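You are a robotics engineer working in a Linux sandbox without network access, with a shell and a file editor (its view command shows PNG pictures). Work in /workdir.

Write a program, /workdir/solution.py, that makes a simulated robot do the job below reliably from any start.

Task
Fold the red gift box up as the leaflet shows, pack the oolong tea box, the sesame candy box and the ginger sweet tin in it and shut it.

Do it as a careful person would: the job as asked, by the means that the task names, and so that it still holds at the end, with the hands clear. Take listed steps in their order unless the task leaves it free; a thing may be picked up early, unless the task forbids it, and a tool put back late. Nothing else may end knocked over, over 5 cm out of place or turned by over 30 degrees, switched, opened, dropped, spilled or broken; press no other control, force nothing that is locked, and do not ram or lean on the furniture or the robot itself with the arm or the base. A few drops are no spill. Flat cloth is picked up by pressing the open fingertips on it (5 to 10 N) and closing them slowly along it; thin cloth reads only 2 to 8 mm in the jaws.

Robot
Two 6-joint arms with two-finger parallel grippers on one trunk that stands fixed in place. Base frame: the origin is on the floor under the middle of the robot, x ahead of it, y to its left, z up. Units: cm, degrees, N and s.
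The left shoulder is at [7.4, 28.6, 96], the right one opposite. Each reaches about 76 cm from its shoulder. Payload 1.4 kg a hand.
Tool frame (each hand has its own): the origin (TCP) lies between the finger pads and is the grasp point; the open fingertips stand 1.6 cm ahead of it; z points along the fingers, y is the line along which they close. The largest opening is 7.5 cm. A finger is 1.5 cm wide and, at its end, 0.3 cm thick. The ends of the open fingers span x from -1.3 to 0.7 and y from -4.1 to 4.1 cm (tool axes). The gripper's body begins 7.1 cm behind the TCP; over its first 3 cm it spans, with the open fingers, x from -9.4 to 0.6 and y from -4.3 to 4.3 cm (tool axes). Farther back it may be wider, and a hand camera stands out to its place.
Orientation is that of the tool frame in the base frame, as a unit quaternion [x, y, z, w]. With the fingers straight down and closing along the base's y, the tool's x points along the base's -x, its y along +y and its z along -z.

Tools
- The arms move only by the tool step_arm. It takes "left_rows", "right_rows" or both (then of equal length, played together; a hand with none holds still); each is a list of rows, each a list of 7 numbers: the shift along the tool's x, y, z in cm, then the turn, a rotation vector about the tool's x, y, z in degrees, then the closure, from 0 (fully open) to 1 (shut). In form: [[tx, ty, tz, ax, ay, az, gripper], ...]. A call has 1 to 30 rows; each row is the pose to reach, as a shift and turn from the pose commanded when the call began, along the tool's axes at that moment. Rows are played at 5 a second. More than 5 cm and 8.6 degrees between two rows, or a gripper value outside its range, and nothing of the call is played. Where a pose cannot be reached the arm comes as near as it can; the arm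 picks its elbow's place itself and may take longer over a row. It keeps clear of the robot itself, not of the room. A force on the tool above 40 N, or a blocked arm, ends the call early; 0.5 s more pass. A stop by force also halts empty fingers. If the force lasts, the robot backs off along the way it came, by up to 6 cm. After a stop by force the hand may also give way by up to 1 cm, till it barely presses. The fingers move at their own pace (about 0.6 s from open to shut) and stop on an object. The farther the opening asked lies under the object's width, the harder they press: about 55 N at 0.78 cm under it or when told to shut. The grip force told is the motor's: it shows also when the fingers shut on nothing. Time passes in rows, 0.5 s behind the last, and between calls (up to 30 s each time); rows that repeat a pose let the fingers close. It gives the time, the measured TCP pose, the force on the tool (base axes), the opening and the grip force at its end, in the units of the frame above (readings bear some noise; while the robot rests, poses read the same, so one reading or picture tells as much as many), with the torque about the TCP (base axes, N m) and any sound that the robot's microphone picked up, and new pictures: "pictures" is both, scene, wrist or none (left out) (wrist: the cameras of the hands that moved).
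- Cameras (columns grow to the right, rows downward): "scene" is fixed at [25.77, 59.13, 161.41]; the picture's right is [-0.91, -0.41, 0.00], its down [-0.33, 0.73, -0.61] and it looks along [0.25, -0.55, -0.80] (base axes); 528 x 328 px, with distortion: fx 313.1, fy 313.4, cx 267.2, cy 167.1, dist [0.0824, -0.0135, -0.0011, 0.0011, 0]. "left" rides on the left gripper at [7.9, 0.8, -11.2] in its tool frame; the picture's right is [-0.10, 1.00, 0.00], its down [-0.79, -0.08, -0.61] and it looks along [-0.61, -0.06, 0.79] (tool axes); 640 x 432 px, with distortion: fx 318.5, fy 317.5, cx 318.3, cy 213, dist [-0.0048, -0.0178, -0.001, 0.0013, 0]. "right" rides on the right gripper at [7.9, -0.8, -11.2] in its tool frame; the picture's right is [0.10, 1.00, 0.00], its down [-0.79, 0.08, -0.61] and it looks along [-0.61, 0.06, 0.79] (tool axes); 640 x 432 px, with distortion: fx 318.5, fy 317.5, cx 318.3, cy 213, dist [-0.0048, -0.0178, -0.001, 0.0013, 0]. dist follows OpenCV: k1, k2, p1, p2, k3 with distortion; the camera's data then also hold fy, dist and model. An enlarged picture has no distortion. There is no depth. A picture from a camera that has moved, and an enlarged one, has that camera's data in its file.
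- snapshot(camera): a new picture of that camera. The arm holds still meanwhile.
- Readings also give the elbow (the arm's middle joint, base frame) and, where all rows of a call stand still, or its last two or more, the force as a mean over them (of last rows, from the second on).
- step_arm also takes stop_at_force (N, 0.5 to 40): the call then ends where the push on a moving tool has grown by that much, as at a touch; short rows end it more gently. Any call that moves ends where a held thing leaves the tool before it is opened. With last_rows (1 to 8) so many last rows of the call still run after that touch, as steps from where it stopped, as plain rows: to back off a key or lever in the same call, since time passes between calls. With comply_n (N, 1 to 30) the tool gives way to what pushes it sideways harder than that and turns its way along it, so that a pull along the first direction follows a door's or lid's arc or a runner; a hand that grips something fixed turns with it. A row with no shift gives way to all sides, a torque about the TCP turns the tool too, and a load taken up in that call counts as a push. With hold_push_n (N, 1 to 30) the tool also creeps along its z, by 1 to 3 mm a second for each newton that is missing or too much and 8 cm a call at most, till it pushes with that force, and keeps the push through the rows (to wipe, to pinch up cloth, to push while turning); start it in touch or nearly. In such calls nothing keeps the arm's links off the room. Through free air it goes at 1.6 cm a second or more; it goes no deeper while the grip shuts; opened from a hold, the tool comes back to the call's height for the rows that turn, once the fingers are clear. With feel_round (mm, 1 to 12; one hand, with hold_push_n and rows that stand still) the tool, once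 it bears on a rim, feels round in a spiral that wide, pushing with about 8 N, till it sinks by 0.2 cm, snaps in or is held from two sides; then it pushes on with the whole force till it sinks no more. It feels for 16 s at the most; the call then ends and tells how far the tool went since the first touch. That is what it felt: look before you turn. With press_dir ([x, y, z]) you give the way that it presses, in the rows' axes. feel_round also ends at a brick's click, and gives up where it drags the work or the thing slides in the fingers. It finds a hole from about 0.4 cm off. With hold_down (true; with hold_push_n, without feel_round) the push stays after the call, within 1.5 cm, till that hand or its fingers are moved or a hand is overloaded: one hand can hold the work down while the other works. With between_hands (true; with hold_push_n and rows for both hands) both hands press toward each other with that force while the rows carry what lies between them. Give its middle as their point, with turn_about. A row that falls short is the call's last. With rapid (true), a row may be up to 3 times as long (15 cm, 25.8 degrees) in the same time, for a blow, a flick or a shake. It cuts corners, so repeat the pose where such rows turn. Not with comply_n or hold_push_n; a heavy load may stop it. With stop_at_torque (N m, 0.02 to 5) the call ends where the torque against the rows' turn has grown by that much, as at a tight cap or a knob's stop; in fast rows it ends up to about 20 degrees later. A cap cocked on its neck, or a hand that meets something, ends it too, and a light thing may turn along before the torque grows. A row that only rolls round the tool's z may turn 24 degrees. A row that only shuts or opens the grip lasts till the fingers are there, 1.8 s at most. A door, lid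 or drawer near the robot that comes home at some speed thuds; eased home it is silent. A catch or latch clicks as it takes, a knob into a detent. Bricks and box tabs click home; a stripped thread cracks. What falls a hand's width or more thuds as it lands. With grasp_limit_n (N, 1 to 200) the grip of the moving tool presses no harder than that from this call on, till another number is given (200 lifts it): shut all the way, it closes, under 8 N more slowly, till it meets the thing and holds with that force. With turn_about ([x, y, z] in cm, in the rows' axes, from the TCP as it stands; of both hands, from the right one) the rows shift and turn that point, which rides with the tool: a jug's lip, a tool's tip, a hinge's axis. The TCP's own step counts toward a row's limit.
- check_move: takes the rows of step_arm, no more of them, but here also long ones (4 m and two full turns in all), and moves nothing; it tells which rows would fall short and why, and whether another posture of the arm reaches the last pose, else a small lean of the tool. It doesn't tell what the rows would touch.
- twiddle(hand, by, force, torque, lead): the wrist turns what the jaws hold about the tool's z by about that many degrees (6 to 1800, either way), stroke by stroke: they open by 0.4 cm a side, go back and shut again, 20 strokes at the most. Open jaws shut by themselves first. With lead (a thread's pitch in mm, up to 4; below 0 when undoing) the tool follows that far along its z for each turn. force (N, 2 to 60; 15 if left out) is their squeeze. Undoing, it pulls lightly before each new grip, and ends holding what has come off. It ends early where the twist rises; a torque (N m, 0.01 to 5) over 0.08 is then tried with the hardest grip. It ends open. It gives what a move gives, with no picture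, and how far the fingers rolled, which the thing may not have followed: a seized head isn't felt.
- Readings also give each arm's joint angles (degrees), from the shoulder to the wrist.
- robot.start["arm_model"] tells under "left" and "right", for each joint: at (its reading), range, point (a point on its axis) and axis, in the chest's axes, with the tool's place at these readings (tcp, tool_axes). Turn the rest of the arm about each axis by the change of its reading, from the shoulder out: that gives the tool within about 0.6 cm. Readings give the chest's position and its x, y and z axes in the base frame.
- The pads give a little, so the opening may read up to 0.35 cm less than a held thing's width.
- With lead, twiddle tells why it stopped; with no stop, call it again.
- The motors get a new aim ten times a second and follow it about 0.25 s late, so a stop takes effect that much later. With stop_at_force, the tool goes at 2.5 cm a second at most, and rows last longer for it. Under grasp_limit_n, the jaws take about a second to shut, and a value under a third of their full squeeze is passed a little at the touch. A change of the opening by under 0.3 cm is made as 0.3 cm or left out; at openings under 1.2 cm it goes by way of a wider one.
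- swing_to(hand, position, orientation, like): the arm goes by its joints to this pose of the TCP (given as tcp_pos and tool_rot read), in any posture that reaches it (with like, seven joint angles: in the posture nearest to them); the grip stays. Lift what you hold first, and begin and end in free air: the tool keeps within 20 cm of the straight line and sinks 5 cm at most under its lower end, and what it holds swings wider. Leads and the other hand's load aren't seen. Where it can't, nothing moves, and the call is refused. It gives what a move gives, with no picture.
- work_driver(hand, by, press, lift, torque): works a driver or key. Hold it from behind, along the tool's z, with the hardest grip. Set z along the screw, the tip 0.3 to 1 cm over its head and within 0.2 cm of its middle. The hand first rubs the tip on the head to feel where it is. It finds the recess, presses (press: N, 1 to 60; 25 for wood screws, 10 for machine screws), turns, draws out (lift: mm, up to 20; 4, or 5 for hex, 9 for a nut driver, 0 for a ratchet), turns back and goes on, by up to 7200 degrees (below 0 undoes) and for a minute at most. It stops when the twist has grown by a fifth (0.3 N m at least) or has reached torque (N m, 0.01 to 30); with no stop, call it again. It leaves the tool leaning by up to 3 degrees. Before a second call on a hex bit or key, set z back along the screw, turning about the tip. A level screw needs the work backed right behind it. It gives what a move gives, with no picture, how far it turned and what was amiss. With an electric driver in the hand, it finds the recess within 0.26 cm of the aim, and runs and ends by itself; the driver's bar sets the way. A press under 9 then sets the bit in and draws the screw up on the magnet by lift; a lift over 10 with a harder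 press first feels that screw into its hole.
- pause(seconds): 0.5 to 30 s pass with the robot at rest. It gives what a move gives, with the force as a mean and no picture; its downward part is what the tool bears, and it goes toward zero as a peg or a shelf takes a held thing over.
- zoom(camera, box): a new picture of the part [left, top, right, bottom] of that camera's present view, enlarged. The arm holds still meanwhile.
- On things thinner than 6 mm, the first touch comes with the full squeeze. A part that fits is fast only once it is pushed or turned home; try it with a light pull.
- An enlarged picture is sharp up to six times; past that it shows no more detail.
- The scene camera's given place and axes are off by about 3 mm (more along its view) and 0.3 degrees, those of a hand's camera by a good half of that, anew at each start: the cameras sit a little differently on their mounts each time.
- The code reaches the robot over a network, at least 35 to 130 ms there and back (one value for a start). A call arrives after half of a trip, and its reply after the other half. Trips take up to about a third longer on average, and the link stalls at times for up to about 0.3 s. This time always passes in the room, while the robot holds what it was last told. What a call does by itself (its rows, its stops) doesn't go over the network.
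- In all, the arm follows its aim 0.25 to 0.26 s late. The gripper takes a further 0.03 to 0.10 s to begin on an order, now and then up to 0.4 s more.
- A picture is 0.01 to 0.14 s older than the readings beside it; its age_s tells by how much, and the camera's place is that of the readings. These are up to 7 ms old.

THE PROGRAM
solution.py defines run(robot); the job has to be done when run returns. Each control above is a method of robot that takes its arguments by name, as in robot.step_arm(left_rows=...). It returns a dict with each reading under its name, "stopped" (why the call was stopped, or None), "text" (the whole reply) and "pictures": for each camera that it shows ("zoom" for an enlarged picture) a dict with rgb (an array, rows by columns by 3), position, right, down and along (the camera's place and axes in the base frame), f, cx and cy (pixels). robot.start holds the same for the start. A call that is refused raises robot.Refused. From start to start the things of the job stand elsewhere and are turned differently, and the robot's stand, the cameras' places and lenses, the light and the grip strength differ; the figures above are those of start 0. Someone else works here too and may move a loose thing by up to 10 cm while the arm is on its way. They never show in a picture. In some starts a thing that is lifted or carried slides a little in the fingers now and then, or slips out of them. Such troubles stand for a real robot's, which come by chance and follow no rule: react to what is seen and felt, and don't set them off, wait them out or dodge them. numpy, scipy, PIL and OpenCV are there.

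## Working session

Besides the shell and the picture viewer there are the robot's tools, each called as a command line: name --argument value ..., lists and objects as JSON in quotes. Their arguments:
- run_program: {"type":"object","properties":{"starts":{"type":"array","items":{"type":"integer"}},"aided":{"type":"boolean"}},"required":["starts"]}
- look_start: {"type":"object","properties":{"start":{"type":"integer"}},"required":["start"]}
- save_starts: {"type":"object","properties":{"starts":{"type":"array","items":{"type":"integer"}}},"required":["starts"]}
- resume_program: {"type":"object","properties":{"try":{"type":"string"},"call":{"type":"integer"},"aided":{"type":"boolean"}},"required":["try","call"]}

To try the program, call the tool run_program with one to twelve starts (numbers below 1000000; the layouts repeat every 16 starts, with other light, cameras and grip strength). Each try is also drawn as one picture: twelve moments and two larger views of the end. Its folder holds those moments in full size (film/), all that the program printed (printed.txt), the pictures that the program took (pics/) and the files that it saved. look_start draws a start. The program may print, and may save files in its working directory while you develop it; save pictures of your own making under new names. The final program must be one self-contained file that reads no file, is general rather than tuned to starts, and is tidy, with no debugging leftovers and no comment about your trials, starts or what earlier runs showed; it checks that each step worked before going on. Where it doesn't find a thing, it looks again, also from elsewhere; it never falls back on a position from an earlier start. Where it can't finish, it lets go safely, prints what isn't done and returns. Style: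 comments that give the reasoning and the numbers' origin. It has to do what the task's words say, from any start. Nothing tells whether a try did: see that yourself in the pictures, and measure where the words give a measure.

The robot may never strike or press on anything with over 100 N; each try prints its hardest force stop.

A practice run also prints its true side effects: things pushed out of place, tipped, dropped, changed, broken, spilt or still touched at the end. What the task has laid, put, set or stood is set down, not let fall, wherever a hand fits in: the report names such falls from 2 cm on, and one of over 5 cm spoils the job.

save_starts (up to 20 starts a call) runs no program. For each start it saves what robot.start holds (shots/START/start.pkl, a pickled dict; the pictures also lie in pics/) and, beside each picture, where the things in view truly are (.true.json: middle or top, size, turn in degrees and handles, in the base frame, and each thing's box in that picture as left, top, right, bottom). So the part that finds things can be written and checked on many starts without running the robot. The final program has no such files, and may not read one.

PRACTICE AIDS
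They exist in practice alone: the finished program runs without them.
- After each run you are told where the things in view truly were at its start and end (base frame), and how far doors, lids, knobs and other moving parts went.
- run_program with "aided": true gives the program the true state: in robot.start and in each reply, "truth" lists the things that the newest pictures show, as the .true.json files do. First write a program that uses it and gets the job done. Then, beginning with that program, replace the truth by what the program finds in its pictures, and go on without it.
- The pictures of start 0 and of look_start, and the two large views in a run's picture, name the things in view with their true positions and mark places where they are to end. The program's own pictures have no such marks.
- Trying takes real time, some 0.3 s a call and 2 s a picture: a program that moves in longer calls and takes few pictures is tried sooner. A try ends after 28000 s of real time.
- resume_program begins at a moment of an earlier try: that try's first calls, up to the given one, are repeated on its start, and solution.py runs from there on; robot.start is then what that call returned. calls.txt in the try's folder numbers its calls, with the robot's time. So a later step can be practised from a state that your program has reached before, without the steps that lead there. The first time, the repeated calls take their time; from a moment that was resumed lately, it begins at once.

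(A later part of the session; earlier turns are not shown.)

```bash
cd /workdir; sed -n 1,430p s5_fold.py
```

```text
# ------------------------------------------------------------------ finding what is on the table

def find_blank(b):
    """Search the whole table for the flat blank, then fit it and the hands' cameras to its edges."""
    views = [b.view(camera) for camera in ('scene', *END)]
    card = sum(weight * view.from_above(view.red - view.wood) for weight, view in zip((1, .3, .3), views))
    place, match = best_match(card, np.maximum(-card, 0), OUTLINE.values(), range(-180, 180, 3))
    if match < .4:
        return False
    b.box = Box((*place[:2], wrap(place[2] + 60) - 60))     # turns are counted from the usual -60
    refine(b.box, views[:1], {}, 2, (6, 4, 3))
    views[0] = b.zoom(b.box.corners())
    refine(b.box, views, {}, 1, (36, 24, 16, 10, 6, 4, 3, 3))
    for hand, view in zip(END, views[1:]):
        b.learn(hand, view)
    return True


def find_tray(b, views):
    """The tray is a 16 x 24 cm gap in the wood that holds the green, yellow and orange things."""
    wood = np.max([view.from_above(view.wood, 1) for view in views], 0)
    things = np.max([view.from_above(view.colour(c), 2) for view in views for c in ('green', 'yellow', 'orange')], 0)
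    red = np.max([view.from_above(view.red) for view in views], 0)
    table = (MAP[..., 0] > b.edge) & (MAP[..., 1] > -48)
    place, match = best_match(np.where(table, 3 * things - wood - red, -1), wood * table / 2, [rectangle(16, 24)], range(0, 180, 4))
    return place if match > .3 else None


def survey(b):
    """Find the table's near edge, the blank and the tray. What an arm hides in one picture shows
    in another, so the arms are moved until all is found."""
    b.park('left', 'right')
    views = [View(b.scene, white_balance(b.scene))]
    for outward in (12, -12, 0):
        views.append(b.view('scene'))
        table = np.max([view.from_above(view.wood) for view in views], 0)[:50, 20:120].mean(1)
        b.edge = MAP[np.cumsum(table - .4 * table[38:].mean()).argmin(), 0, 0] + .5
        b.tray = find_tray(b, views)
        if find_blank(b) and b.tray is not None:
            return
        for hand in END:
            b.travel(hand, Goal((32, -END[hand] * (32 + outward), 100), DOWN))
    raise Stuck('the blank or the tray is nowhere to be seen')


# ------------------------------------------------------------------------ moving the box about

def way_to(b, goal, holder_gap=lambda place: 9):
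    """Places by which the box gets to the goal; to turn it may have to draw away from the tray."""
    start = b.box.place

    def gap(place):
        return min(b.clearance(Box(place, b.box.angles)), holder_gap(place))

    def tightest(way):
        legs = zip([start] + way, way)
        return min(gap(p) for a, c in legs for p in np.linspace(a, c, int(np.abs((c - a) / (3, 3, 8)).max()) + 2))

    enough = min(2.5, gap(start), gap(goal)) - .3
    ways = [[goal]]
    for dy in (0, 3, 6, 9, 12):
        for x in (start[0], goal[0], goal[0] + 2, goal[0] - 4):
            y = max(start[1], goal[1]) + dy
            ways.append([vec(x, y, start[2]), vec(x, y, goal[2]), goal])
    gaps = []
    for way in ways:
        gaps.append(tightest(way))
        if gaps[-1] >= enough:
            break
    return ways[np.argmax(gaps)]


def drag_goal(hand, xy, height, force=None):
    """A shut hand over a point of the table, tilted outward as far as the reach needs."""
    x, y = xy - BASE[hand]
    heading = np.degrees(np.arctan2(y, x))
    R = aimed(heading, ramp(np.hypot(x, y), (36, 0), (61, 35)), heading + 180)
    return Goal(vec(*xy, TABLE + 2 * HALF_CARD + height) - R @ TIP, R, 1, force)


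def drag_tracks(b, goal):
    """For each hand the track of a spot of the blank, for as much of the way as both can reach."""
    spots = np.array([(x, y) for x in range(-22, 23, 2) for y in range(-11, 30, 2)
                      if abs(x) < 8.5 or abs(y) < 4.5 and abs(x) > 11
                      or abs(x) < 14.5 and (8 < abs(y) < 12 or 18 < y < 22)])
    start, off_middle = b.box.place, .02 * np.abs(spots).sum(1)
    for share in (1, .7, .5, .35, .2):
        way = (goal - start) * share
        places = np.linspace(start, start + way, int(max(abs(way[2]) / 5, np.hypot(*way[:2]) / 2)) + 2)
        tracks = np.array([spots @ rot_z(p[2])[:2, :2].T + p[:2] for p in places])
        far = {h: np.linalg.norm(tracks - BASE[h], axis=2).max(0) for h in END}
        on_table = tracks[..., 0].min(0) > max(28, b.edge + 2)
        apart = (tracks[:, :, None, 1] - tracks[:, None, :, 1]).min(0)
        strain = {h: np.where(on_table & (far[h] < 56), np.maximum(far[h] - 42, 0) + off_middle, np.inf) for h in END}
        cost = strain['left'][:, None] + strain['right'] + np.where(apart > 17, np.maximum(26 - apart, 0), np.inf)
        if np.isfinite(cost.min()):
            left, right = np.unravel_index(cost.argmin(), cost.shape)
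            return {'left': tracks[:, left], 'right': tracks[:, right]}
    raise Stuck('the blank lies out of reach')


def drag(b, goal):
    """Slide and turn the flat blank with a fingertip of each hand pressed on it with 6 N."""
    tracks = drag_tracks(b, goal)

    def both(spot, *levels):
        return {h: [drag_goal(h, tracks[h][spot], z, vec(0, 0, -press)) for z, press in levels] for h in END}

    def pulled(h, i):
        step = tracks[h][i] - tracks[h][i - 1]      # the table's friction takes about 0.45 of the press
        return drag_goal(h, tracks[h][i], .2, vec(*2.7 * step / max(np.linalg.norm(step), .3), -6))

    def lag(h):
        p, R = b.pose(h)
        return vec(*np.clip(tracks[h][-1] - (p + R @ TIP)[:2], -2.5, 2.5), 0)

    b.go({h: b.route(h, b.ends(h, over[0]), 1) for h, over in both(0, (4, 0)).items()})
    b.go(both(0, (.2, 0), (.2, 6)), speed=1.5)
    b.go({h: [pulled(h, i) for i in range(1, len(tracks[h]))] for h in END}, speed=4)
    for _ in range(2):      # the soft wrists trail behind
        b.go({h: [b.goal[h].shifted(lag(h))] for h in END})
    b.go(both(-1, (.2, 3), (1, 0), (8, 0)))


def lay_out(b):
    """Bring the blank before the robot with its lid to the left, so that each hand has a wall."""
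    survey(b)
    goal = b.best_place((45, 13, 0), long_wall_keys(b))
    for _ in range(16):
        if np.abs((goal - b.box.place) / (1.5, 1.5, 4.5)).max() < 1:
            break
        way = way_to(b, goal)
        aim = next((p for p in way if np.abs((p - b.box.place) / (2.5, 2.5, 9)).max() > 1), goal)
        drag(b, aim)
        if not find_blank(b):
            survey(b)
    if np.abs((goal - b.box.place) / (3, 3, 9)).max() > 1:
        raise Stuck('the blank does not follow the fingers')
    b.park('left', 'right')


class Grip:
    """One hand's pinch on the front wall, by which the box is carried and held down."""

    def __init__(self, b, hand, wide):
        self.b, self.hand, self.wide = b, hand, wide
        self.angle = min(90, b.angle('front wall'))
        b.approach(hand, lambda: Grip.pose(b.box, hand, wide, self.angle, 12, .4))
        self.box = b.box.copy()
        b.move(hand, self.at(self.angle, 9, .4), self.at(self.angle, closure=.4), speed=2)
        b.move(hand, self.at(self.angle), self.at(self.angle), grasp_limit_n=45)

    @staticmethod
    def pose(box, hand, wide, angle=90, radius=4.8, closure=1, press=0, lift=0):
        """The hand leans toward its own end of the box; `wide` leaves the room over the box free."""
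        s = END[hand]
        x, lean = (4.5, 47) if wide else (6.5, 34) if hand == 'left' else (5.5, 25)
        R = box.R @ rot_x(90 - angle) @ rot_y(s * lean) @ aimed(0, 0, 90 - 90 * s)
        place = vec(s * x, -DEPTH - radius * cos(angle), HALF_CARD + lift + radius * sin(angle))
        return Goal(box.origin + box.R @ place, R, closure, vec(0, 0, -press) if press else None)

    def at(self, *how, **more):
        return Grip.pose(self.box, self.hand, self.wide, *how, **more)

    def holds(self):
        """Card between the pads reads 0.2 cm, and the box has to be where the hand took it."""
        slip = (self.b.box.place - self.box.place) / (2, 2, 7)
        return .08 < self.b.width(self.hand) < .8 and np.abs(slip).max() < 1

    def carry(self, goal):
        b, arm = self.b, self.b.arm[self.hand]

        def holder_gap(place):
            pose = Grip.pose(Box(place), self.hand, self.wide, self.angle)
            q, miss = arm.solve(pose.p, pose.R)
            return min(arm.slack(q) / 3 - 2 * miss, trunk_gap(arm.spheres(q, 1)) + 1.5)

        slip, goals = self.box.place - b.box.place, []
        for place in way_to(b, goal, holder_gap):
            start = self.box.place
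            for self.box.place in np.linspace(start, place + slip, int(np.abs((place - start) / (2, 2, 5)).max()) + 2)[1:]:
                goals.append(self.at(self.angle, lift=.15))
        b.relax(self.hand)
        b.move(self.hand, *goals, speed=1.5, turn=4)
        b.box.place = np.array(goal, float)

    def press(self, angle, force=13):
        """Hold the box down, with the front wall at this angle."""
        self.b.move(self.hand, self.at(angle, press=force), speed=1)
        self.angle = self.b.box.angles['front wall'] = angle

    def stand(self):
        """Bring the front wall exactly upright."""
        self.b.track(self.hand, self.at(max(self.angle, 86), press=5), self.at(90, press=5), speed=1)
        self.press(90, 14)

    def release(self):
        b, hand = self.b, self.hand
        b.track(hand, self.at(max(self.angle, 86), press=5), self.at(89, press=5), speed=1)
        b.relax(hand)
        b.move(hand, self.at(89))
        b.move(hand, self.at(89, closure=.4), self.at(89, closure=.4))
        b.move(hand, self.at(87, 12, .4), speed=2)


def let_go(b):
    if b.grip:
        grip, b.grip = b.grip, None
        grip.release()
        b.park(grip.hand)


def hold(b, hand, place=None, angle=90.5, wide=False):
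    """Have the box held down by this hand, at the given place or where it is."""
    if b.grip and (b.grip.hand, b.grip.wide) != (hand, wide):
        let_go(b)
    for _ in range(4):
        b.grip = b.grip or Grip(b, hand, wide)
        if b.grip.holds():
            far = place is not None and np.abs((place - b.box.place) / (1, 1, 3)).max() > 1
            if far:
                b.grip.carry(place)
            b.grip.press(angle)
            b.see(moved=3 if far else 1)
            if b.grip.holds():
                return
        let_go(b)
        b.see(hand, guess={'front wall': (88, 8)}, moved=5)
    raise Stuck('the front wall slips out of the fingers')


# -------------------------------------------------------------------- the front and back walls

LINE = -5       # X at which the hands lift these walls: holder and lifter in line, or the blank turns


def attempt(b, hand, action, *arguments):
    """Do one try of something; if the hand is stopped by force, draw it back and tell so."""
    try:
        return action(b, *arguments)
    except Bumped:
        b.back_off(hand)
        b.see(hand, moved=3)
        return False


def lift_front(b):
    """Give the front wall a first bend, so that a fingertip can get under it.

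    Nothing slides under flat card. So the inner pad of an open finger is pressed against the cut
    edge and takes it up by friction, while the left hand holds the floor down.
    """
    holder, ahead = aimed(280, 40, 180), vec(0, 1, 0)
    b.travel('left', b.at((LINE, 6, 6), holder, 1))
    b.approach('right', lambda: b.at((LINE, -14, 6), aimed(90, 6, 180), 0))
    b.look('left')
    b.move('left', b.at((LINE, 3.5, 2), holder), b.at((LINE, 3.5, .3), holder), speed=2)
    b.move('left', b.at((LINE, 3.5, .3), holder, force=(0, -3, -22)), speed=1)

    def pad(y, z, force=None, closure=0):
        return b.at((LINE, y, z), R, closure, finger(R, ahead, closure), force)

    def pad_now():
        return b.tip('right', finger(R, ahead))

    # Each try leaves a little more set; a steeper hand then gets further under the edge.
    for tilt, push, down in ((8, 12, 6), (15, 12, 6), (28, 10, 4), (28, 9, 4)):
        R = aimed(90, tilt, 180)
        b.move('right', pad(-15, 2), pad(-14.2, .1), pad(-14.2, .1, (0, 0, -3)), speed=1)
        b.look('right')
        z0 = pad_now()[2]
        b.move('right', pad(-13.2, z0, (0, 5, -3)), pad(-13.2, z0, (0, push + 2, -down)), speed=.6)
        b.look('right')
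        y0 = pad_now()[1]
        for arc in ((0, 3, 6, 9, 12), (15, 18), (21,), (24,), (27,), (30,), (35,), (42,), (49,), (56,)):
            b.move('right', *[pad(y0 + 6.8 - 6.8 * cos(a), z0 + 6.8 * sin(a),
                                  rot_x(-a) @ (0, push * min(1, (70 - a) / 40), min(5, a / 3))) for a in arc], speed=.3)
            if pad_now()[2] > 3.8 or pad_now()[1] > y0 + 3:
                break
        if pad_now()[2] > 3.7 and pad_now()[1] < y0 + 3.5:
            break
        b.move('right', pad(-15, pad_now()[2]), pad(-16, 3), speed=1)
    R = aimed(90, 30, 180)
    b.move('right', pad(-11.5, 3.5, (0, 4, 1)), pad(-9.5, 3.8, (0, 5, 1)), speed=1)
    b.move('right', pad(-13, 2.5), pad(-18, 2.5), pad(-17, 2, closure=1), pad(-17, 1.5, closure=1), speed=1)
    b.move('left', b.at((LINE, 3.5, .4), holder), b.at((LINE, 5, 3), holder), speed=1.5)
    b.see('right', guess={'front wall': (14, 10)})


def on_wall(b, wall, angle, push=0, drag_down=0, radius=5.4):
    """A shut fingertip on the outer face of the front or the back wall."""
    if wall == 'front wall':
        s, x, R = -1, -3, aimed(72, ramp(angle, (30, 48), (70, 35)), 190)
    else:
        s, x, R = 1, LINE, rot_y(-10) @ aimed(280, ramp(angle, (60, 58), (90, 45), (125, 30)), 190)
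    force = (0, -s * (push * sin(angle) * (1 if push < 8 else .8) + drag_down * cos(angle)),
             push * cos(angle) - drag_down * sin(angle))
    return b.at(b.box.point(wall, (x, s * (DEPTH + radius), -.45), {wall: angle}), R, 1, force=force)


def overfold_wall(b, hand, wall, target):
    """Press a wall down to the target. From 134 on its flat ears bear on the side walls and have
    to be bent back, which takes 17 to 29 N."""
    ears = [f'{side} {wall.split()[0]} ear' for side in END]

    def measure():
        b.see(hand, guess={wall: (max(b.angle(wall), 143), 6), **dict.fromkeys(ears, (-22, 12))}, moved=2)
        return b.angle(wall)

    b.relax(hand)
    for push in range(18, 34, 3):
        b.move(hand, on_wall(b, wall, target - 2, push), speed=1)
        b.wait(1)
        if not 120 < measure() < target - .5:
            break
    if b.angle(wall) > 120:
        b.wait(10)
        if measure() >= target + 2:
            b.move(hand, on_wall(b, wall, target - 2, push - 4), speed=1)
        b.wait(20)
    b.move(hand, on_wall(b, wall, target - 4, 6), *[on_wall(b, wall, a) for a in np.arange(target - 8, 70, -10)], speed=1.5)
    return {wall: (88, 12), **dict.fromkeys(ears, (-20, 10))}


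def fold_front(b, target):
    wall, holder, start = 'front wall', aimed(277, 48, 180), b.angle('front wall')
    b.travel('left', b.at((-3, 5.5, 2.5), holder, 1))
    b.look('left')
    b.move('left', b.at((-3, 5.5, .3), holder), b.at((-3, 5.5, .3), holder, force=(0, -3, -18)), speed=1.5)
    before = max(8, start - 15)
    b.travel('right', on_wall(b, wall, before, radius=9), wanted=.8)
    b.look('right')
    b.move('right', on_wall(b, wall, before, radius=5.8))
    b.track('right', *[on_wall(b, wall, a, 6) for a in np.arange(start, 138, 12)], speed=1.5)
    guess = overfold_wall(b, 'right', wall, target)
    b.move('right', on_wall(b, wall, 60, radius=12))
    b.move('left', b.at((-3, 5.5, .5), holder), b.at((-3, 12, 6), holder), speed=2)
    b.see('right', guess=guess, moved=2)


def front_wall(b):
    target = 147
    for _ in range(5):
        if b.angle('front wall') < 7:
            attempt(b, 'right', lift_front)
        if b.angle('front wall') >= 7:
            attempt(b, 'right', fold_front, target)
        if b.angle('front wall') >= 80:
            return
        target += 3 * (b.angle('front wall') > 60)
    raise Stuck('the front wall does not stay up')


FLOOR_HOLDER = rot_y(-18) @ aimed(90, 27, 180)      # the right hand, reaching over the front wall
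BACKSTOP = aimed(88, 52, 180)


def hold_floor(b):
    b.approach('right', lambda: b.at((LINE, -3, 11), FLOOR_HOLDER, 1))
    b.move('right', *[b.at((LINE, y, z), FLOOR_HOLDER) for y, z in ((0, 7), (.4, 2), (.2, .3))], speed=2)
    b.move('right', b.at((LINE, .2, .3), FLOOR_HOLDER, force=(0, 2, -20)), speed=1)


def leave_floor(b):
    b.move('right', *[b.at((LINE, y, z), FLOOR_HOLDER) for y, z in ((.2, .6), (-.8, 5), (-3, 10))], speed=2)


def lift_lid(b, push):
    """Take the far edge of the tuck flap up by friction, as with the front wall."""
    R, back = aimed(270, 10, 180), vec(0, -1, 0)
    point = finger(R, back)

    def pad(y, z, force=None):
        return b.at((LINE, y, z), R, 0, point, force)

    def on_edge(a, force):
        give = min(1, a / 16)       # the two outer creases give a little under the pull
        edge = b.box.point('tuck flap', (0, 32, -HALF_CARD), {'back wall': a, 'lid': 13 * give, 'tuck flap': 4 * give})
        inward = (vec(0, DEPTH, 0) - edge) / np.linalg.norm(vec(0, DEPTH, 0) - edge)
        turned = rot_y(-.6 * min(a, 25)) @ aimed(270, ramp(a, (0, 10), (20, 18)), 180)
        return b.at(edge + inward * min(a / 100, .2) + (LINE, 0, z0), turned, 0, point,
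                    force * inward + min(1.5, a / 4) * vec(0, -sin(a), cos(a)))

    b.travel('left', pad(30, 10))
    b.look('left')
    b.move('left', pad(33.2, 2), pad(33, .1), pad(33, .1, (0, 0, -3)), speed=1.5)
    b.look('left')
    z0 = b.tip('left', point)[2]
    b.move('left', pad(32, z0, (0, -4, -3)), pad(32, z0, (0, -1 - push, -3)), speed=.6)
    b.look('left')
    b.move('left', *[on_edge(a, push) for a in (0, 1, 2, 3, 5)], speed=.4)
    b.move('left', *[on_edge(a, push) for a in (8, 12, 16, 20, 24)], speed=1)
    b.wait(2)
    b.move('left', on_edge(16, 2), on_edge(8, 1), pad(35, 3), speed=1.5)
    b.see('left', guess={'back wall': (0, 2), 'lid': (7, 5), 'tuck flap': (1, 2)})


def on_page(b, angle, radius, closure=1, pull=0, lift=0):
    """The left hand's pinch on the tuck flap, in polar terms about the back wall's crease."""
    R = rot_x(max(angle + 4, 34) - 90) @ rot_y(-ramp(angle, (5, 35), (80, 30))) @ DOWN
    return b.at(vec(-4, DEPTH + radius * cos(angle), HALF_CARD + radius * sin(angle)), R, closure, np.zeros(3),
                rot_x(angle) @ (0, pull, lift))


def turn_page(b):
    """Turn back wall, lid and tuck flap over like a page; a pull keeps the outer creases straight."""
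    R = b.box.R.T @ on_page(b, 0, 0).R
    _, y, z = b.box.point('tuck flap', (0, 30, 0)) - (0, DEPTH, HALF_CARD)
    start, radius = max(12, np.degrees(np.arctan2(z, y))), np.hypot(y, z) + .7

    def under(y, z):
        return b.at((-3.4, y, z), R, .3, finger(R, (0, -1, 0), .3))

    if start < 15:
        edge = b.box.point('tuck flap', (0, 32, 0))[1]
        b.travel('left', under(edge + 2.5, 2), wanted=1)
        b.look('left')
        b.track('left', under(edge + 1.5, .8), under(edge - 2.2, .8), speed=1.5)
    else:
        b.approach('left', lambda: on_page(b, start, radius + 6, .3))
    b.move('left', on_page(b, start - 1, radius, .3), speed=1)
    b.move('left', *[on_page(b, start, radius, closure) for closure in (.6, 1, 1)], grasp_limit_n=40)
    if b.width('left') > .08:
        radius = np.hypot(*b.tip('left', np.zeros(3))[1:] - (DEPTH, HALF_CARD))
        for a in (16, 22, 28, 34, 40, 46, 56, 68, 80, 92, 100, 105):
            if a > start:
                pull = ramp(a, (16, 3), (22, 7), (46, 7), (70, 3))
                b.track('left', on_page(b, a, radius, 1, pull, 1.5), speed=2, free=vec(0, cos(a), sin(a)))
        b.wait(20)
```

```bash
cd /workdir; sed -n 430,870p s5_fold.py
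```

```text
        b.wait(20)
        b.relax('left')
        b.move('left', *[on_page(b, a, radius, 1, 1) for a in (95, 80, 68, 60)], speed=2)
        start = 60
    b.relax('left')
    b.move('left', on_page(b, start, radius, .3), on_page(b, start - 2, 31, .3), speed=2)
    if start == 60:
        b.see('left', guess={'back wall': (50, 20), 'lid': (9, 5), 'tuck flap': (4, 4)})
    else:
        b.see('left', guess={name: (b.angle(name), 5) for name in ('back wall', 'lid')})


def fold_back(b, target):
    """The right fingertip stands on the table before the front wall, to keep the box from sliding."""
    wall, start = 'back wall', b.angle('back wall')

    def outside(angle, by):
        return on_wall(b, wall, angle).shifted(b.box.R @ by)

    b.travel('left', outside(start - 14, (-2, 6, 3)))
    b.approach('right', lambda: b.at((LINE, -10, 3), BACKSTOP, 1))
    b.look('left')
    b.track('right', b.at((LINE, -8, 1.5), BACKSTOP), b.at((LINE, -7.3, .6), BACKSTOP), speed=1.5)
    b.move('right', b.at((LINE, -7.2, 0), BACKSTOP, force=(0, 1, -14)), speed=1)
    b.move('left', on_wall(b, wall, start - 14), speed=2)
    # The tip slides toward the crease on the way, and its friction keeps the floor from tipping up.
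    angles = [*np.arange(start, 80, 8), *[a for a in (86, 95, 104, 114, 124, 134) if a > start]]
    b.track('left', *[on_wall(b, wall, a, ramp(a - start, (0, 1), (45, 6)), ramp(a - start, (0, 1), (25, 2.5)),
                              ramp(a, (50, 6.2), (100, 4.6), (134, 5))) for a in angles], speed=1.5)
    guess = overfold_wall(b, 'left', wall, target)
    b.move('left', outside(70, (0, 6, 5)))
    b.relax('right')
    b.move('right', b.at((LINE, -7.5, .6), BACKSTOP), b.at((LINE, -12, 6), BACKSTOP))
    b.see('left', guess={**guess, 'lid': (10, 4)}, moved=2)


def back_wall(b):
    """It has to stay at 87 or more, or its ears will stand up in the way of the side walls' tops."""
    hold_floor(b)
    for push in (6, 7, 8, 6, 7):
        if b.box.point('tuck flap', (0, 32, 0))[2] < 1.4:
            attempt(b, 'left', lift_lid, push)
        if b.box.point('tuck flap', (0, 32, 0))[2] >= 1.4:
            attempt(b, 'left', turn_page)
        if b.angle('back wall') >= 35:
            break
    else:
        raise Stuck('the lid cannot be lifted')
    leave_floor(b)
    target = 149
    for _ in range(4):
        attempt(b, 'left', fold_back, target)
        if b.angle('back wall') >= 86:
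            break
        target += 3 * (b.angle('back wall') > 70)
    b.park('right', 'left')
    if b.angle('back wall') < 80:
        raise Stuck('the back wall does not stay up')


def long_wall_keys(b):
    low = aimed(90, 30, 180)
    steep = aimed(90, 8, 180)
    return [('right', b.at((LINE, -18, 2), low, 0, finger(low, (0, 1, 0)))),
            ('right', b.at((LINE, -13, 1), steep, 0, finger(steep, (0, 1, 0)), (0, 12, 0))),
            ('right', on_wall(b, 'front wall', 8, radius=9)), ('right', on_wall(b, 'front wall', 148)),
            ('right', b.at((LINE, .2, .3), FLOOR_HOLDER, 1)), ('right', b.at((LINE, -10, 3), BACKSTOP, 1)),
            ('left', b.at((-3, 5.5, .3), aimed(277, 48, 180), 1)), ('left', on_page(b, 105, 24)),
            ('left', b.at((LINE, 37, 2), aimed(270, 10, 180), 0))]


# ---------------------------------------------------------------------------- ears and lid wings

def fold_flap(b, hand, flap, touch, entry, parents):
    """Push a flap round to 150 with a shut fingertip and hold it, till it stays at 90 by itself.

    touch(angle, push, back) is the fingertip on the flap, entry(angle) the way to it from outside.
    """
    def measure(angle, spread):
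        b.see(hand, guess={flap: (angle, spread), **{name: (b.angle(name), 4) for name in parents}})
        return b.angle(flap)

    def stroke(b, target):
        start, aim = b.angle(flap), 148
        b.approach(hand, lambda: entry(start)[0])
        b.move(hand, *entry(start)[1:], speed=2)
        b.track(hand, *[touch(a, 1, 0) for a in np.arange(aim, start - 8, -11)[::-1]], speed=1.5)
        reached = measure(140, 30)
        for _ in range(3):
            if not 100 < reached < target:
                break
            aim += min(15, target + 2 - reached)
            b.track(hand, touch(aim, 1, 0), speed=1)
            reached = measure(reached + 5, 8)
        b.relax(hand)
        if reached > 100:
            b.wait(25)
            b.move(hand, *[touch(a, 0, 0) for a in (*np.arange(aim - 12, 60, -12), 60)], speed=1.5)
            aim = 60
        b.move(hand, touch(aim, 0, 7))
        measure(88 if reached > 100 else reached, 15)
        return reached > 100

    target = 149
    for _ in range(5):
        if b.angle(flap) >= 86.5:
            return
        target += 3 * attempt(b, hand, stroke, target)
    if b.angle(flap) < 85:
        raise Stuck(f'the {flap} does not stay folded')


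def on_ear(b, hand, which, angle, push=0, back=0, radius=None):
    """The back ear is pushed with the hand low and its finger plates turned down, under the wing."""
    s, name = END[hand], f'{hand} {which} ear'
    if which == 'front':
        R = aimed(90 + s * ramp(angle, (20, 55), (100, 80 if s > 0 else 64)), 34, 270 + 70 * s)
        radius, y = radius or ramp(angle, (20, 5), (70, 4.5)), -DEPTH - 4.2
    else:
        R = aimed(90 + s * ramp(angle, (30, 73), (80, 48), (143, 20)), ramp(angle, (-20, 54), (15, 62), (143, 60)),
                  270 - s * ramp(angle, (0, 5), (45, 30)))
        # Drawing the tip toward the crease on the way keeps the wall from tipping inward.
        radius = radius or ramp(angle, (0, 4.6), (35, 4.9), (90, 3.6), (125, 4.4))
        y = DEPTH + ramp(angle, (70, 3), (120, 4))
    place = b.box.point(name, (s * (10 + radius), y, -.6), {name: angle}) - back * R[:, 2]
    return b.at(place, R, 1, force=2 * push * b.box.normal(name, {name: angle}))


def fold_ears(b, hand):
    """The back ear goes first: the folded front ear would be in the hand's way."""
    def back(angle, *how, **more):
        return on_ear(b, hand, 'back', angle, *how, **more)

    def front(angle, *how, **more):
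        return on_ear(b, hand, 'front', angle, *how, **more)

    fold_flap(b, hand, hand + ' back ear', back,
              lambda a: [back(a - 18, radius=8.5), back(a - 24, radius=7), back(a - 28)], ['back wall'])
    fold_flap(b, hand, hand + ' front ear', front,
              lambda a: [front(a - 15, back=6), front(a - 19, back=3), front(a - 20)], [])


def on_wing(b, hand, angle, push=0, back=0, radius=None, lid=None):
    """The lid gives as the wing is pushed: first forward, then back."""
    s, name = END[hand], hand + ' lid wing'
    R = aimed(90 + s * ramp(angle, (0, 88 if s > 0 else 76), (50, 72), (100, 40)), 65, 270 - s * ramp(angle, (60, 0), (90, 30)))
    lid = b.angle('lid') if lid is None else lid
    angles = {name: angle, 'lid': lid + ramp(angle, (0, 0), (20, 5), (80, 0), (150, -8))}
    radius = radius or ramp(angle, (0, 4.7), (50, 3.9), (100, 4), (140, 4.3))
    place = b.box.point(name, (s * (9.18 + radius), 18.1, -.6), angles) - back * R[:, 2]
    return b.at(place, R, 1, force=3 * push * b.box.normal(name, angles))


def fold_wing(b, hand):
    def wing(angle, *how, **more):
        return on_wing(b, hand, angle, *how, lid=lid, **more)

    keys = [(hand, on_wing(b, hand, a, radius=r)) for a, r in ((-10, 8.5), (60, 4), (150, 4))]
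    keys += [(h, Grip.pose(b.box, h, True)) for h in END]
    hold(b, OTHER[hand], b.best_place((42.5, 12, -91), keys), wide=True)
    lid = b.angle('lid')
    fold_flap(b, hand, hand + ' lid wing', wing,
              lambda a: [wing(a - 10, radius=8.5), wing(a - 14, radius=7), wing(a - 20)], ['lid'])
    b.park(hand)


# ----------------------------------------------------------------------------------- side walls

def lift_side(b, hand, push):
    """Take the inner wall's edge up by friction and bend it to 80, of which about 40 stay."""
    s = END[hand]
    R = aimed(90 + 90 * s, 10, 270)
    point = finger(R, (-s, 0, 0))

    def pad(x, z, inward=0, up=0):
        return b.at((s * x, -2, z), R, 0, point, (-s * inward, 0, up))

    def on_edge(a, force):
        inward = vec(-s * cos(a), 0, -sin(a))
        turned = rot_x(min(a / 2, 24)) @ aimed(90 + 90 * s, ramp(a, (0, 10), (50, 15)), 270)
        return b.at(vec(s * 17.45, -2, z0) - ramp(a, (45, 7), (80, 6.5)) * inward, turned, 0, point,
                    force * inward + min(3, a / 5) * vec(-s * sin(a), 0, cos(a)))

    b.approach(hand, lambda: pad(26, 7))
    b.move(hand, pad(25.8, 2), pad(25.6, .1), pad(25.6, .1, 0, -3), speed=1.5)
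    b.look(hand)
    z0 = b.tip(hand, point)[2]
    b.move(hand, pad(24.55, z0, 4, -3), pad(24.55, z0, push, -3), speed=.6)
    b.look(hand)
    b.move(hand, *[on_edge(a, push) for a in (0, 2, 4, 7, 10, 15)], speed=.4)
    for a in (20, 25, 30, 35, 40, 45, 52, 59, 66, 73, 80):
        b.track(hand, on_edge(a, ramp(a, (45, push - 1), (80, 2))), speed=.6, free=a < 70 or None)
    b.wait(8)
    b.relax(hand)
    b.move(hand, on_edge(65, 0), on_edge(50, 0), pad(25, 6), pad(26, 9), speed=1.5)
    b.see(hand, guess=dict(zip(side_hinges(hand), ((0, 2), (5, 4), (32, 20)))))


def stand_back_wall(b, hand):
    """Folding the ears has pushed the back wall outward; push it upright again by the lid's wing."""
    s, start = END[hand], b.angle('back wall')
    R = aimed(90 + s * 50, 45, 270 + s * 30)

    def behind(angle, away=0, push=0):
        place = b.box.point(hand + ' lid wing', (s * 13, 20.5, -.8), {'back wall': angle})
        return b.at(place + (s * away, 0, away / 2), R, 1, force=(0, -push, 0))

    b.approach(hand, lambda: behind(start - 8, 5))
    b.move(hand, behind(start - 8), speed=2)
    b.track(hand, *[behind(a, push=1.5) for a in (start, (start + 88) / 2, 88, 91)], speed=1)
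    b.relax(hand)
    b.move(hand, behind(86), behind(78), behind(78, 5), speed=1.5)
    b.see(hand, guess={'back wall': (88, 4), 'lid': (b.angle('lid'), 3)})


def on_side(b, hand, outer, top, inner, radius=4.3, width=4, back=0, tilt=None, pad=-1):
    """A fingertip on the outer face of the inner wall: that of the outer finger, whose pad faces
    into the box, or with pad = 1 that of the inner one."""
    s, hinges, turned, closure = END[hand], side_hinges(hand), outer + top + inner, closure_for(width)
    if tilt is None:        # under 80 degrees to the wall, so that it is the pad's edge that bears
        tilt = ramp(turned, (40, 48), (100, 38), (130, 25), (150, 12), (170, -3), (190, -10))
    R = rot_x(ramp(turned, (40, 15), (140, 33), (240, 38))) @ aimed(90 + 90 * s, tilt, 270)
    flat = (s * (17.8 + radius), ramp(turned, (150, -2), (240, -.5)), -.2 - back)
    place = np.maximum(b.box.point(hinges[2], flat, zip(hinges, (outer, top, inner))), (-99, -99, .7))
    return b.at(place, R, closure, finger(R, (pad * s, 0, 0), closure))


def roll_side(b, hand):
    """Raise the outer wall and roll the inner wall over the ears into the box.

    The inner wall is folded first, so that its far corner passes under the lid's wing. Bent 28
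    beyond where it stays, it presses on the pad hard enough for that to draw the outer wall up.
    """
    hinges = side_hinges(hand)
    start = np.array([b.angle(name) for name in hinges])
    inner = np.clip(start[2] + 28, 68, 105)

    def side(*how, **more):
        return on_side(b, hand, *how, **more)

    far, off = ramp(start.sum(), (90, 8.5), (130, 4.3)), ramp(start.sum(), (90, 1.5), (130, 3))
    b.approach(hand, lambda: side(*start, far, back=off))
    b.track(hand, side(*start, (far + 4.3) / 2, back=1.3), side(*start, back=.8), side(*start), speed=1.5)
    folded = vec(start[0] + 12, 17, inner - 5)
    way = [*np.linspace(start, folded, 6)[1:], *[(a, 18, inner) for a in np.arange(86, folded[0] + 4, -11)[::-1]]]
    b.track(hand, *[side(*angles) for angles in way], speed=1.5)
    b.see(hand, guess=dict(zip(hinges, ((84, 25), (15, 5), (inner, 15)))))
    if b.angle(hinges[0]) < 60:
        return False
    if b.grip.angle < 90:
        b.grip.stand()
    # Shut and opened again, the jaws change fingers: the outer one comes to lie outside the box.
    over = (90, 15, max(inner + 5, 88))
    b.track(hand, side(*over), side(*over, tilt=0), speed=1)
    b.move(hand, *[side(*over, width=width, tilt=0) for width in (3, 2, 1, 0)], speed=1)
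    b.move(hand, *[side(*over, width=width, tilt=0, pad=1) for width in (1.5, 3, 4.5, 6, JAWS)], speed=1)
    way = np.linspace(over, (90, 11, 136), 5)[1:]
    b.track(hand, *[side(*angles, 4.1, JAWS, tilt=-4, pad=1) for angles in way], speed=.7, turn=4)
    return True


def on_hem(b, hand, x, y, z, lean, width, press=0):
    """Jaws astride the side wall, leaning so far that the root of the fingers bears on its top."""
    goal = b.at((END[hand] * x, y, z), rot_x(lean) @ aimed(0, 0, 270), closure_for(width), force=(0, 0, -press))
    goal.on = vec(.6, 0, -6)
    return goal


def click_side(b, hand):
    """Squeeze the doubled wall together and press it down till its tabs click into the floor."""
    heard = ''
    for width, outside, y, z, lean in ((5.5, 12.5, .5, 3.7, 42), (3.6, 10.6, 1.8, 3.7, 47), (2.2, 10.6, 2.6, 3.5, 50)):
        b.track(hand, *[on_hem(b, hand, outside - width / 2, y, z, lean, width)] * 2, speed=.7, grasp_limit_n=40)
    b.relax(hand)
    for _ in range(4):      # a harder squeeze would clamp the inner wall to the ears
        heard += b.move(hand, *[on_hem(b, hand, 9.9, 2.6, 3.3, 50, 0)] * 8, grasp_limit_n=9)
        if b.width(hand) < 1.1:
            break
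    for press, width in ((15, 0), (22, 0), (27, 0), (27, 1.25), (31, 1.25), (35, 1.25)):
        seated = 'click' in heard       # one more push after the click takes the top down flat
        try:
            heard += b.move(hand, *[on_hem(b, hand, 9.9, 2.6, 2, 50, 1.25 if seated else width, press)] * 8, speed=1)
        except Bumped as stop:
            heard += str(stop)
            break
        if seated:
            break
    b.move(hand, on_hem(b, hand, 10, 2.6, 2.5, 50, b.width(hand)), speed=.7)
    b.move(hand, *[on_hem(b, hand, 10, 2.6, 3, 50, 3.5)] * 3, grasp_limit_n=40)
    b.move(hand, on_hem(b, hand, 10, -4, 12, 40, 3.5))
    return 'click' in heard


def side_keys(b, hand):
    s = END[hand]
    R = aimed(90 + 90 * s, 10, 270)
    goals = [on_ear(b, hand, 'back', -40, radius=8.5), on_ear(b, hand, 'back', 150), on_ear(b, hand, 'front', 150),
             b.at((s * 26, -2, 1), R, 0, finger(R, (-s, 0, 0))), on_side(b, hand, 0, 5, 35, 8.5, back=1.5),
             on_side(b, hand, 90, 15, 88), on_hem(b, hand, 9.9, 2.6, 2, 50, 1)]
    return [(hand, goal) for goal in goals] + [(h, Grip.pose(b.box, h, False)) for h in END if h != hand]


RIGHT_PLACE = (44, 22, -88)     # the box's right end and flat side wall lie before the right arm
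LEFT_PLACE = (44.5, 12.5, -90)


def end_ears(b, hand):
    """While the first ears are folded the front wall leans outward, to give the hand room."""
    usual, angle = (RIGHT_PLACE, 81) if hand == 'right' else (LEFT_PLACE, 90.5)
    place = b.best_place(usual, side_keys(b, hand))
    if b.grip:
        hold(b, b.grip.hand, place)
    hold(b, OTHER[hand], place, angle)
    fold_ears(b, hand)


def end_wall(b, hand):
    hinges = side_hinges(hand)
    if hand == 'right':
        b.grip.press(85)
    for push in (9, 10, 11, 9):
        if b.angle(*hinges) < 24:
            attempt(b, hand, lift_side, hand, push)
        if b.angle(*hinges) < 24:
            continue
        if hand == 'right' and b.angle('back wall') < 87.5:
            attempt(b, hand, stand_back_wall, hand)
        if attempt(b, hand, roll_side, hand) and attempt(b, hand, click_side, hand):
            b.box.angles.update(dict.fromkeys(hinges + [hand + ' front ear', hand + ' back ear', 'back wall'], 90.))
            b.park(hand)
            return
        b.back_off(hand)
        b.see(hand, guess=dict(zip(hinges, ((35, 25), (22, 10), (65, 15)))))
    raise Stuck(f'the tabs of the {hand} wall do not click in')


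# -------------------------------------------------------------------------------------- the lid

def on_tuck(b, lid, tuck, radius=4.1, closure=1):
    """The left hand's pinch on the tuck flap; `lid` is the lid's angle to the table."""
    flat = (-4 - .7 * (radius - 4.1), TUCK_CREASE + radius, 0)
    place = b.box.point('tuck flap', flat, {'lid': lid - b.angle('back wall'), 'tuck flap': tuck})
    return b.at(place, rot_x(lid + tuck - 90) @ rot_y(-35) @ DOWN, closure, np.zeros(3))


def twist_tuck(b):
    lid, tuck = b.angle('back wall', 'lid'), b.angle('tuck flap')
    b.approach('left', lambda: on_tuck(b, lid, tuck, 11, .4))
    b.track('left', on_tuck(b, lid, tuck, 8.5, .4), on_tuck(b, lid, tuck, 4.1, .4), speed=2)
    b.move('left', *[on_tuck(b, lid, tuck)] * 2, grasp_limit_n=45)
    if b.width('left') > .08:
        way = ((94, 15), (89, 27), (84, 40), (78, 53), (72, 66), (66, 79), (61, 90), (56, 101))
        b.track('left', *[on_tuck(b, *angles) for angles in way if angles[1] > tuck + 5], speed=1.5)
        b.wait(25)
        b.relax('left')
        lid, tuck = 77, 58
        b.move('left', on_tuck(b, 64, 82), on_tuck(b, 72, 66), on_tuck(b, lid, tuck), speed=1.5)
    b.move('left', *[on_tuck(b, lid, tuck, closure=.55)] * 2)
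    b.move('left', on_tuck(b, lid, tuck, 10, .55), speed=2)
    b.see('left', guess={'lid': (lid - b.angle('back wall'), 8), 'tuck flap': (tuck, 15)})


def fold_tuck(b):
    """Fold the tuck flap while bending the lid back, which opens the box for packing. The flap is
    left springy (about 58): its push on the front wall is what will keep the lid shut."""
    hold(b, 'right', wide=True)
    for _ in range(4):
        attempt(b, 'left', twist_tuck)
        if b.angle('tuck flap') > 45 and b.angle('lid') < -4:
            b.park('left')
            return
    raise Stuck('the tuck flap does not stay folded')


def astride(b, lid, tuck, force=(0, 0), width=JAWS, back=0):
    """The left hand astride the tuck's crease, its front finger 3.7 cm down the flap's outer face."""
    R = rot_x(ramp(lid + tuck, (137, 17), (180, 6), (195, 0), (215, -9), (276, 48))) @ rot_y(-27) @ DOWN
    angles, closure = {'lid': lid - b.angle('back wall'), 'tuck flap': tuck}, closure_for(width)
    place = b.box.point('tuck flap', (0, TUCK_CREASE + 3.7, -.2 - back), angles)
    return b.at(place, R, closure, finger(R, (0, 1, 0), closure), (0, *force))


def on_lid(b, lid, press, tilt, width=JAWS, back=0):
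    """The left hand's rear finger on the lid, near the tuck's crease."""
    R, closure = rot_x(tilt) @ rot_y(-27) @ DOWN, closure_for(width)
    place = b.box.point('lid', (0, 23, -.2 - back), {'lid': lid - b.angle('back wall')})
    return b.at(place, R, closure, finger(R, (0, -1, 0), closure), (0, 0, -press))


def close_lid(b):
    """The flap only passes behind the front wall when it is folded beyond 105. So lid and flap are
    held as a V between the fingers, which also leaves no net push that would slide the box."""
    def pushing(lid, tuck, push, width=JAWS):
        return astride(b, lid, tuck, (-push * sin(lid + tuck), push * cos(lid + tuck)), width)

    lid, tuck = b.angle('back wall', 'lid'), b.angle('tuck flap')
    gain = ramp(lid, (80, 1), (130, 0))     # a lid that leans forward already has no room to follow
    b.approach('left', lambda: astride(b, lid, tuck, back=3))
    b.move('left', astride(b, lid, tuck, back=1), speed=2)
    way = zip((0, 1, 2, 5, 8, 10), (*np.linspace(tuck, 94, 4), 101, 106), (1, 3, 4, 5, 6, 6))
    b.track('left', *[pushing(lid + gain * more, t, push) for more, t, push in way], speed=1)
    b.move('left', *[pushing(lid + gain * 10, 106, 6, width) for width in (6.8, 6.1, 5.4, 4.7)], speed=1)
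    way = ((13, 108, 4.4), (17, 112, 4.1), (21, 115, 4.1))
    b.track('left', *[astride(b, lid + gain * more, t, (1, -6), width) for more, t, width in way], speed=1)
    way = [*np.arange(142, lid + gain * 21 + 2, -6)[::-1], 147]
    b.track('left', *[astride(b, a, 115, (0, ramp(a, (100, -6), (150, -4))), 4.1) for a in way], speed=1)
    b.see('left', guess={'lid': (50, 15), 'tuck flap': (122, 20)}, moved=2)
    if b.angle('tuck flap') > 104:
        b.track('left', *[astride(b, a, 115, (0, -4), 4.1) for a in (152, 156, 159)], speed=1)
        # Turning the hand upright about the rear fingertip lets the flap spring against the wall.
        b.move('left', *[on_lid(b, 160, 5, *how) for how in ((42, 4.4), (35, 4.9), (29, 5.8), (22, JAWS))], speed=1)
        way = ((164, 6), (169, 7), (174, 8), (179, 9), (181, 14))
        b.track('left', *[on_lid(b, a, press, ramp(a, (160, 22), (180, 10))) for a, press in way], speed=1, free=True)
        b.wait(30)      # the lid's crease sets while it is held down
        b.relax('left')
        b.move('left', *[on_lid(b, 178, 0, 10, back=back) for back in (0, 2, 8)], speed=1)
    else:
        p, R = b.pose('left')
        b.move('left', *[Goal(p, R, 0)] * 3)
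        b.back_off('left', 10)
    b.see('left', guess={'lid': (88, 30), 'tuck flap': (90, 20)}, moved=2)


def shut(b):
    keys = [('left', astride(b, *angles, back=back)) for *angles, back in ((79, 58, 3), (100, 115, 0), (159, 115, 0))]
    place = b.best_place((41, 11, -92), keys + [(h, Grip.pose(b.box, h, True)) for h in ('left',)])
    hold(b, 'left', place, wide=True)
    let_go(b)
    for _ in range(4):
        attempt(b, 'left', close_lid)
        if b.angle('lid') > 83:
            b.park('left')
            return
    raise Stuck('the lid does not stay shut')
```

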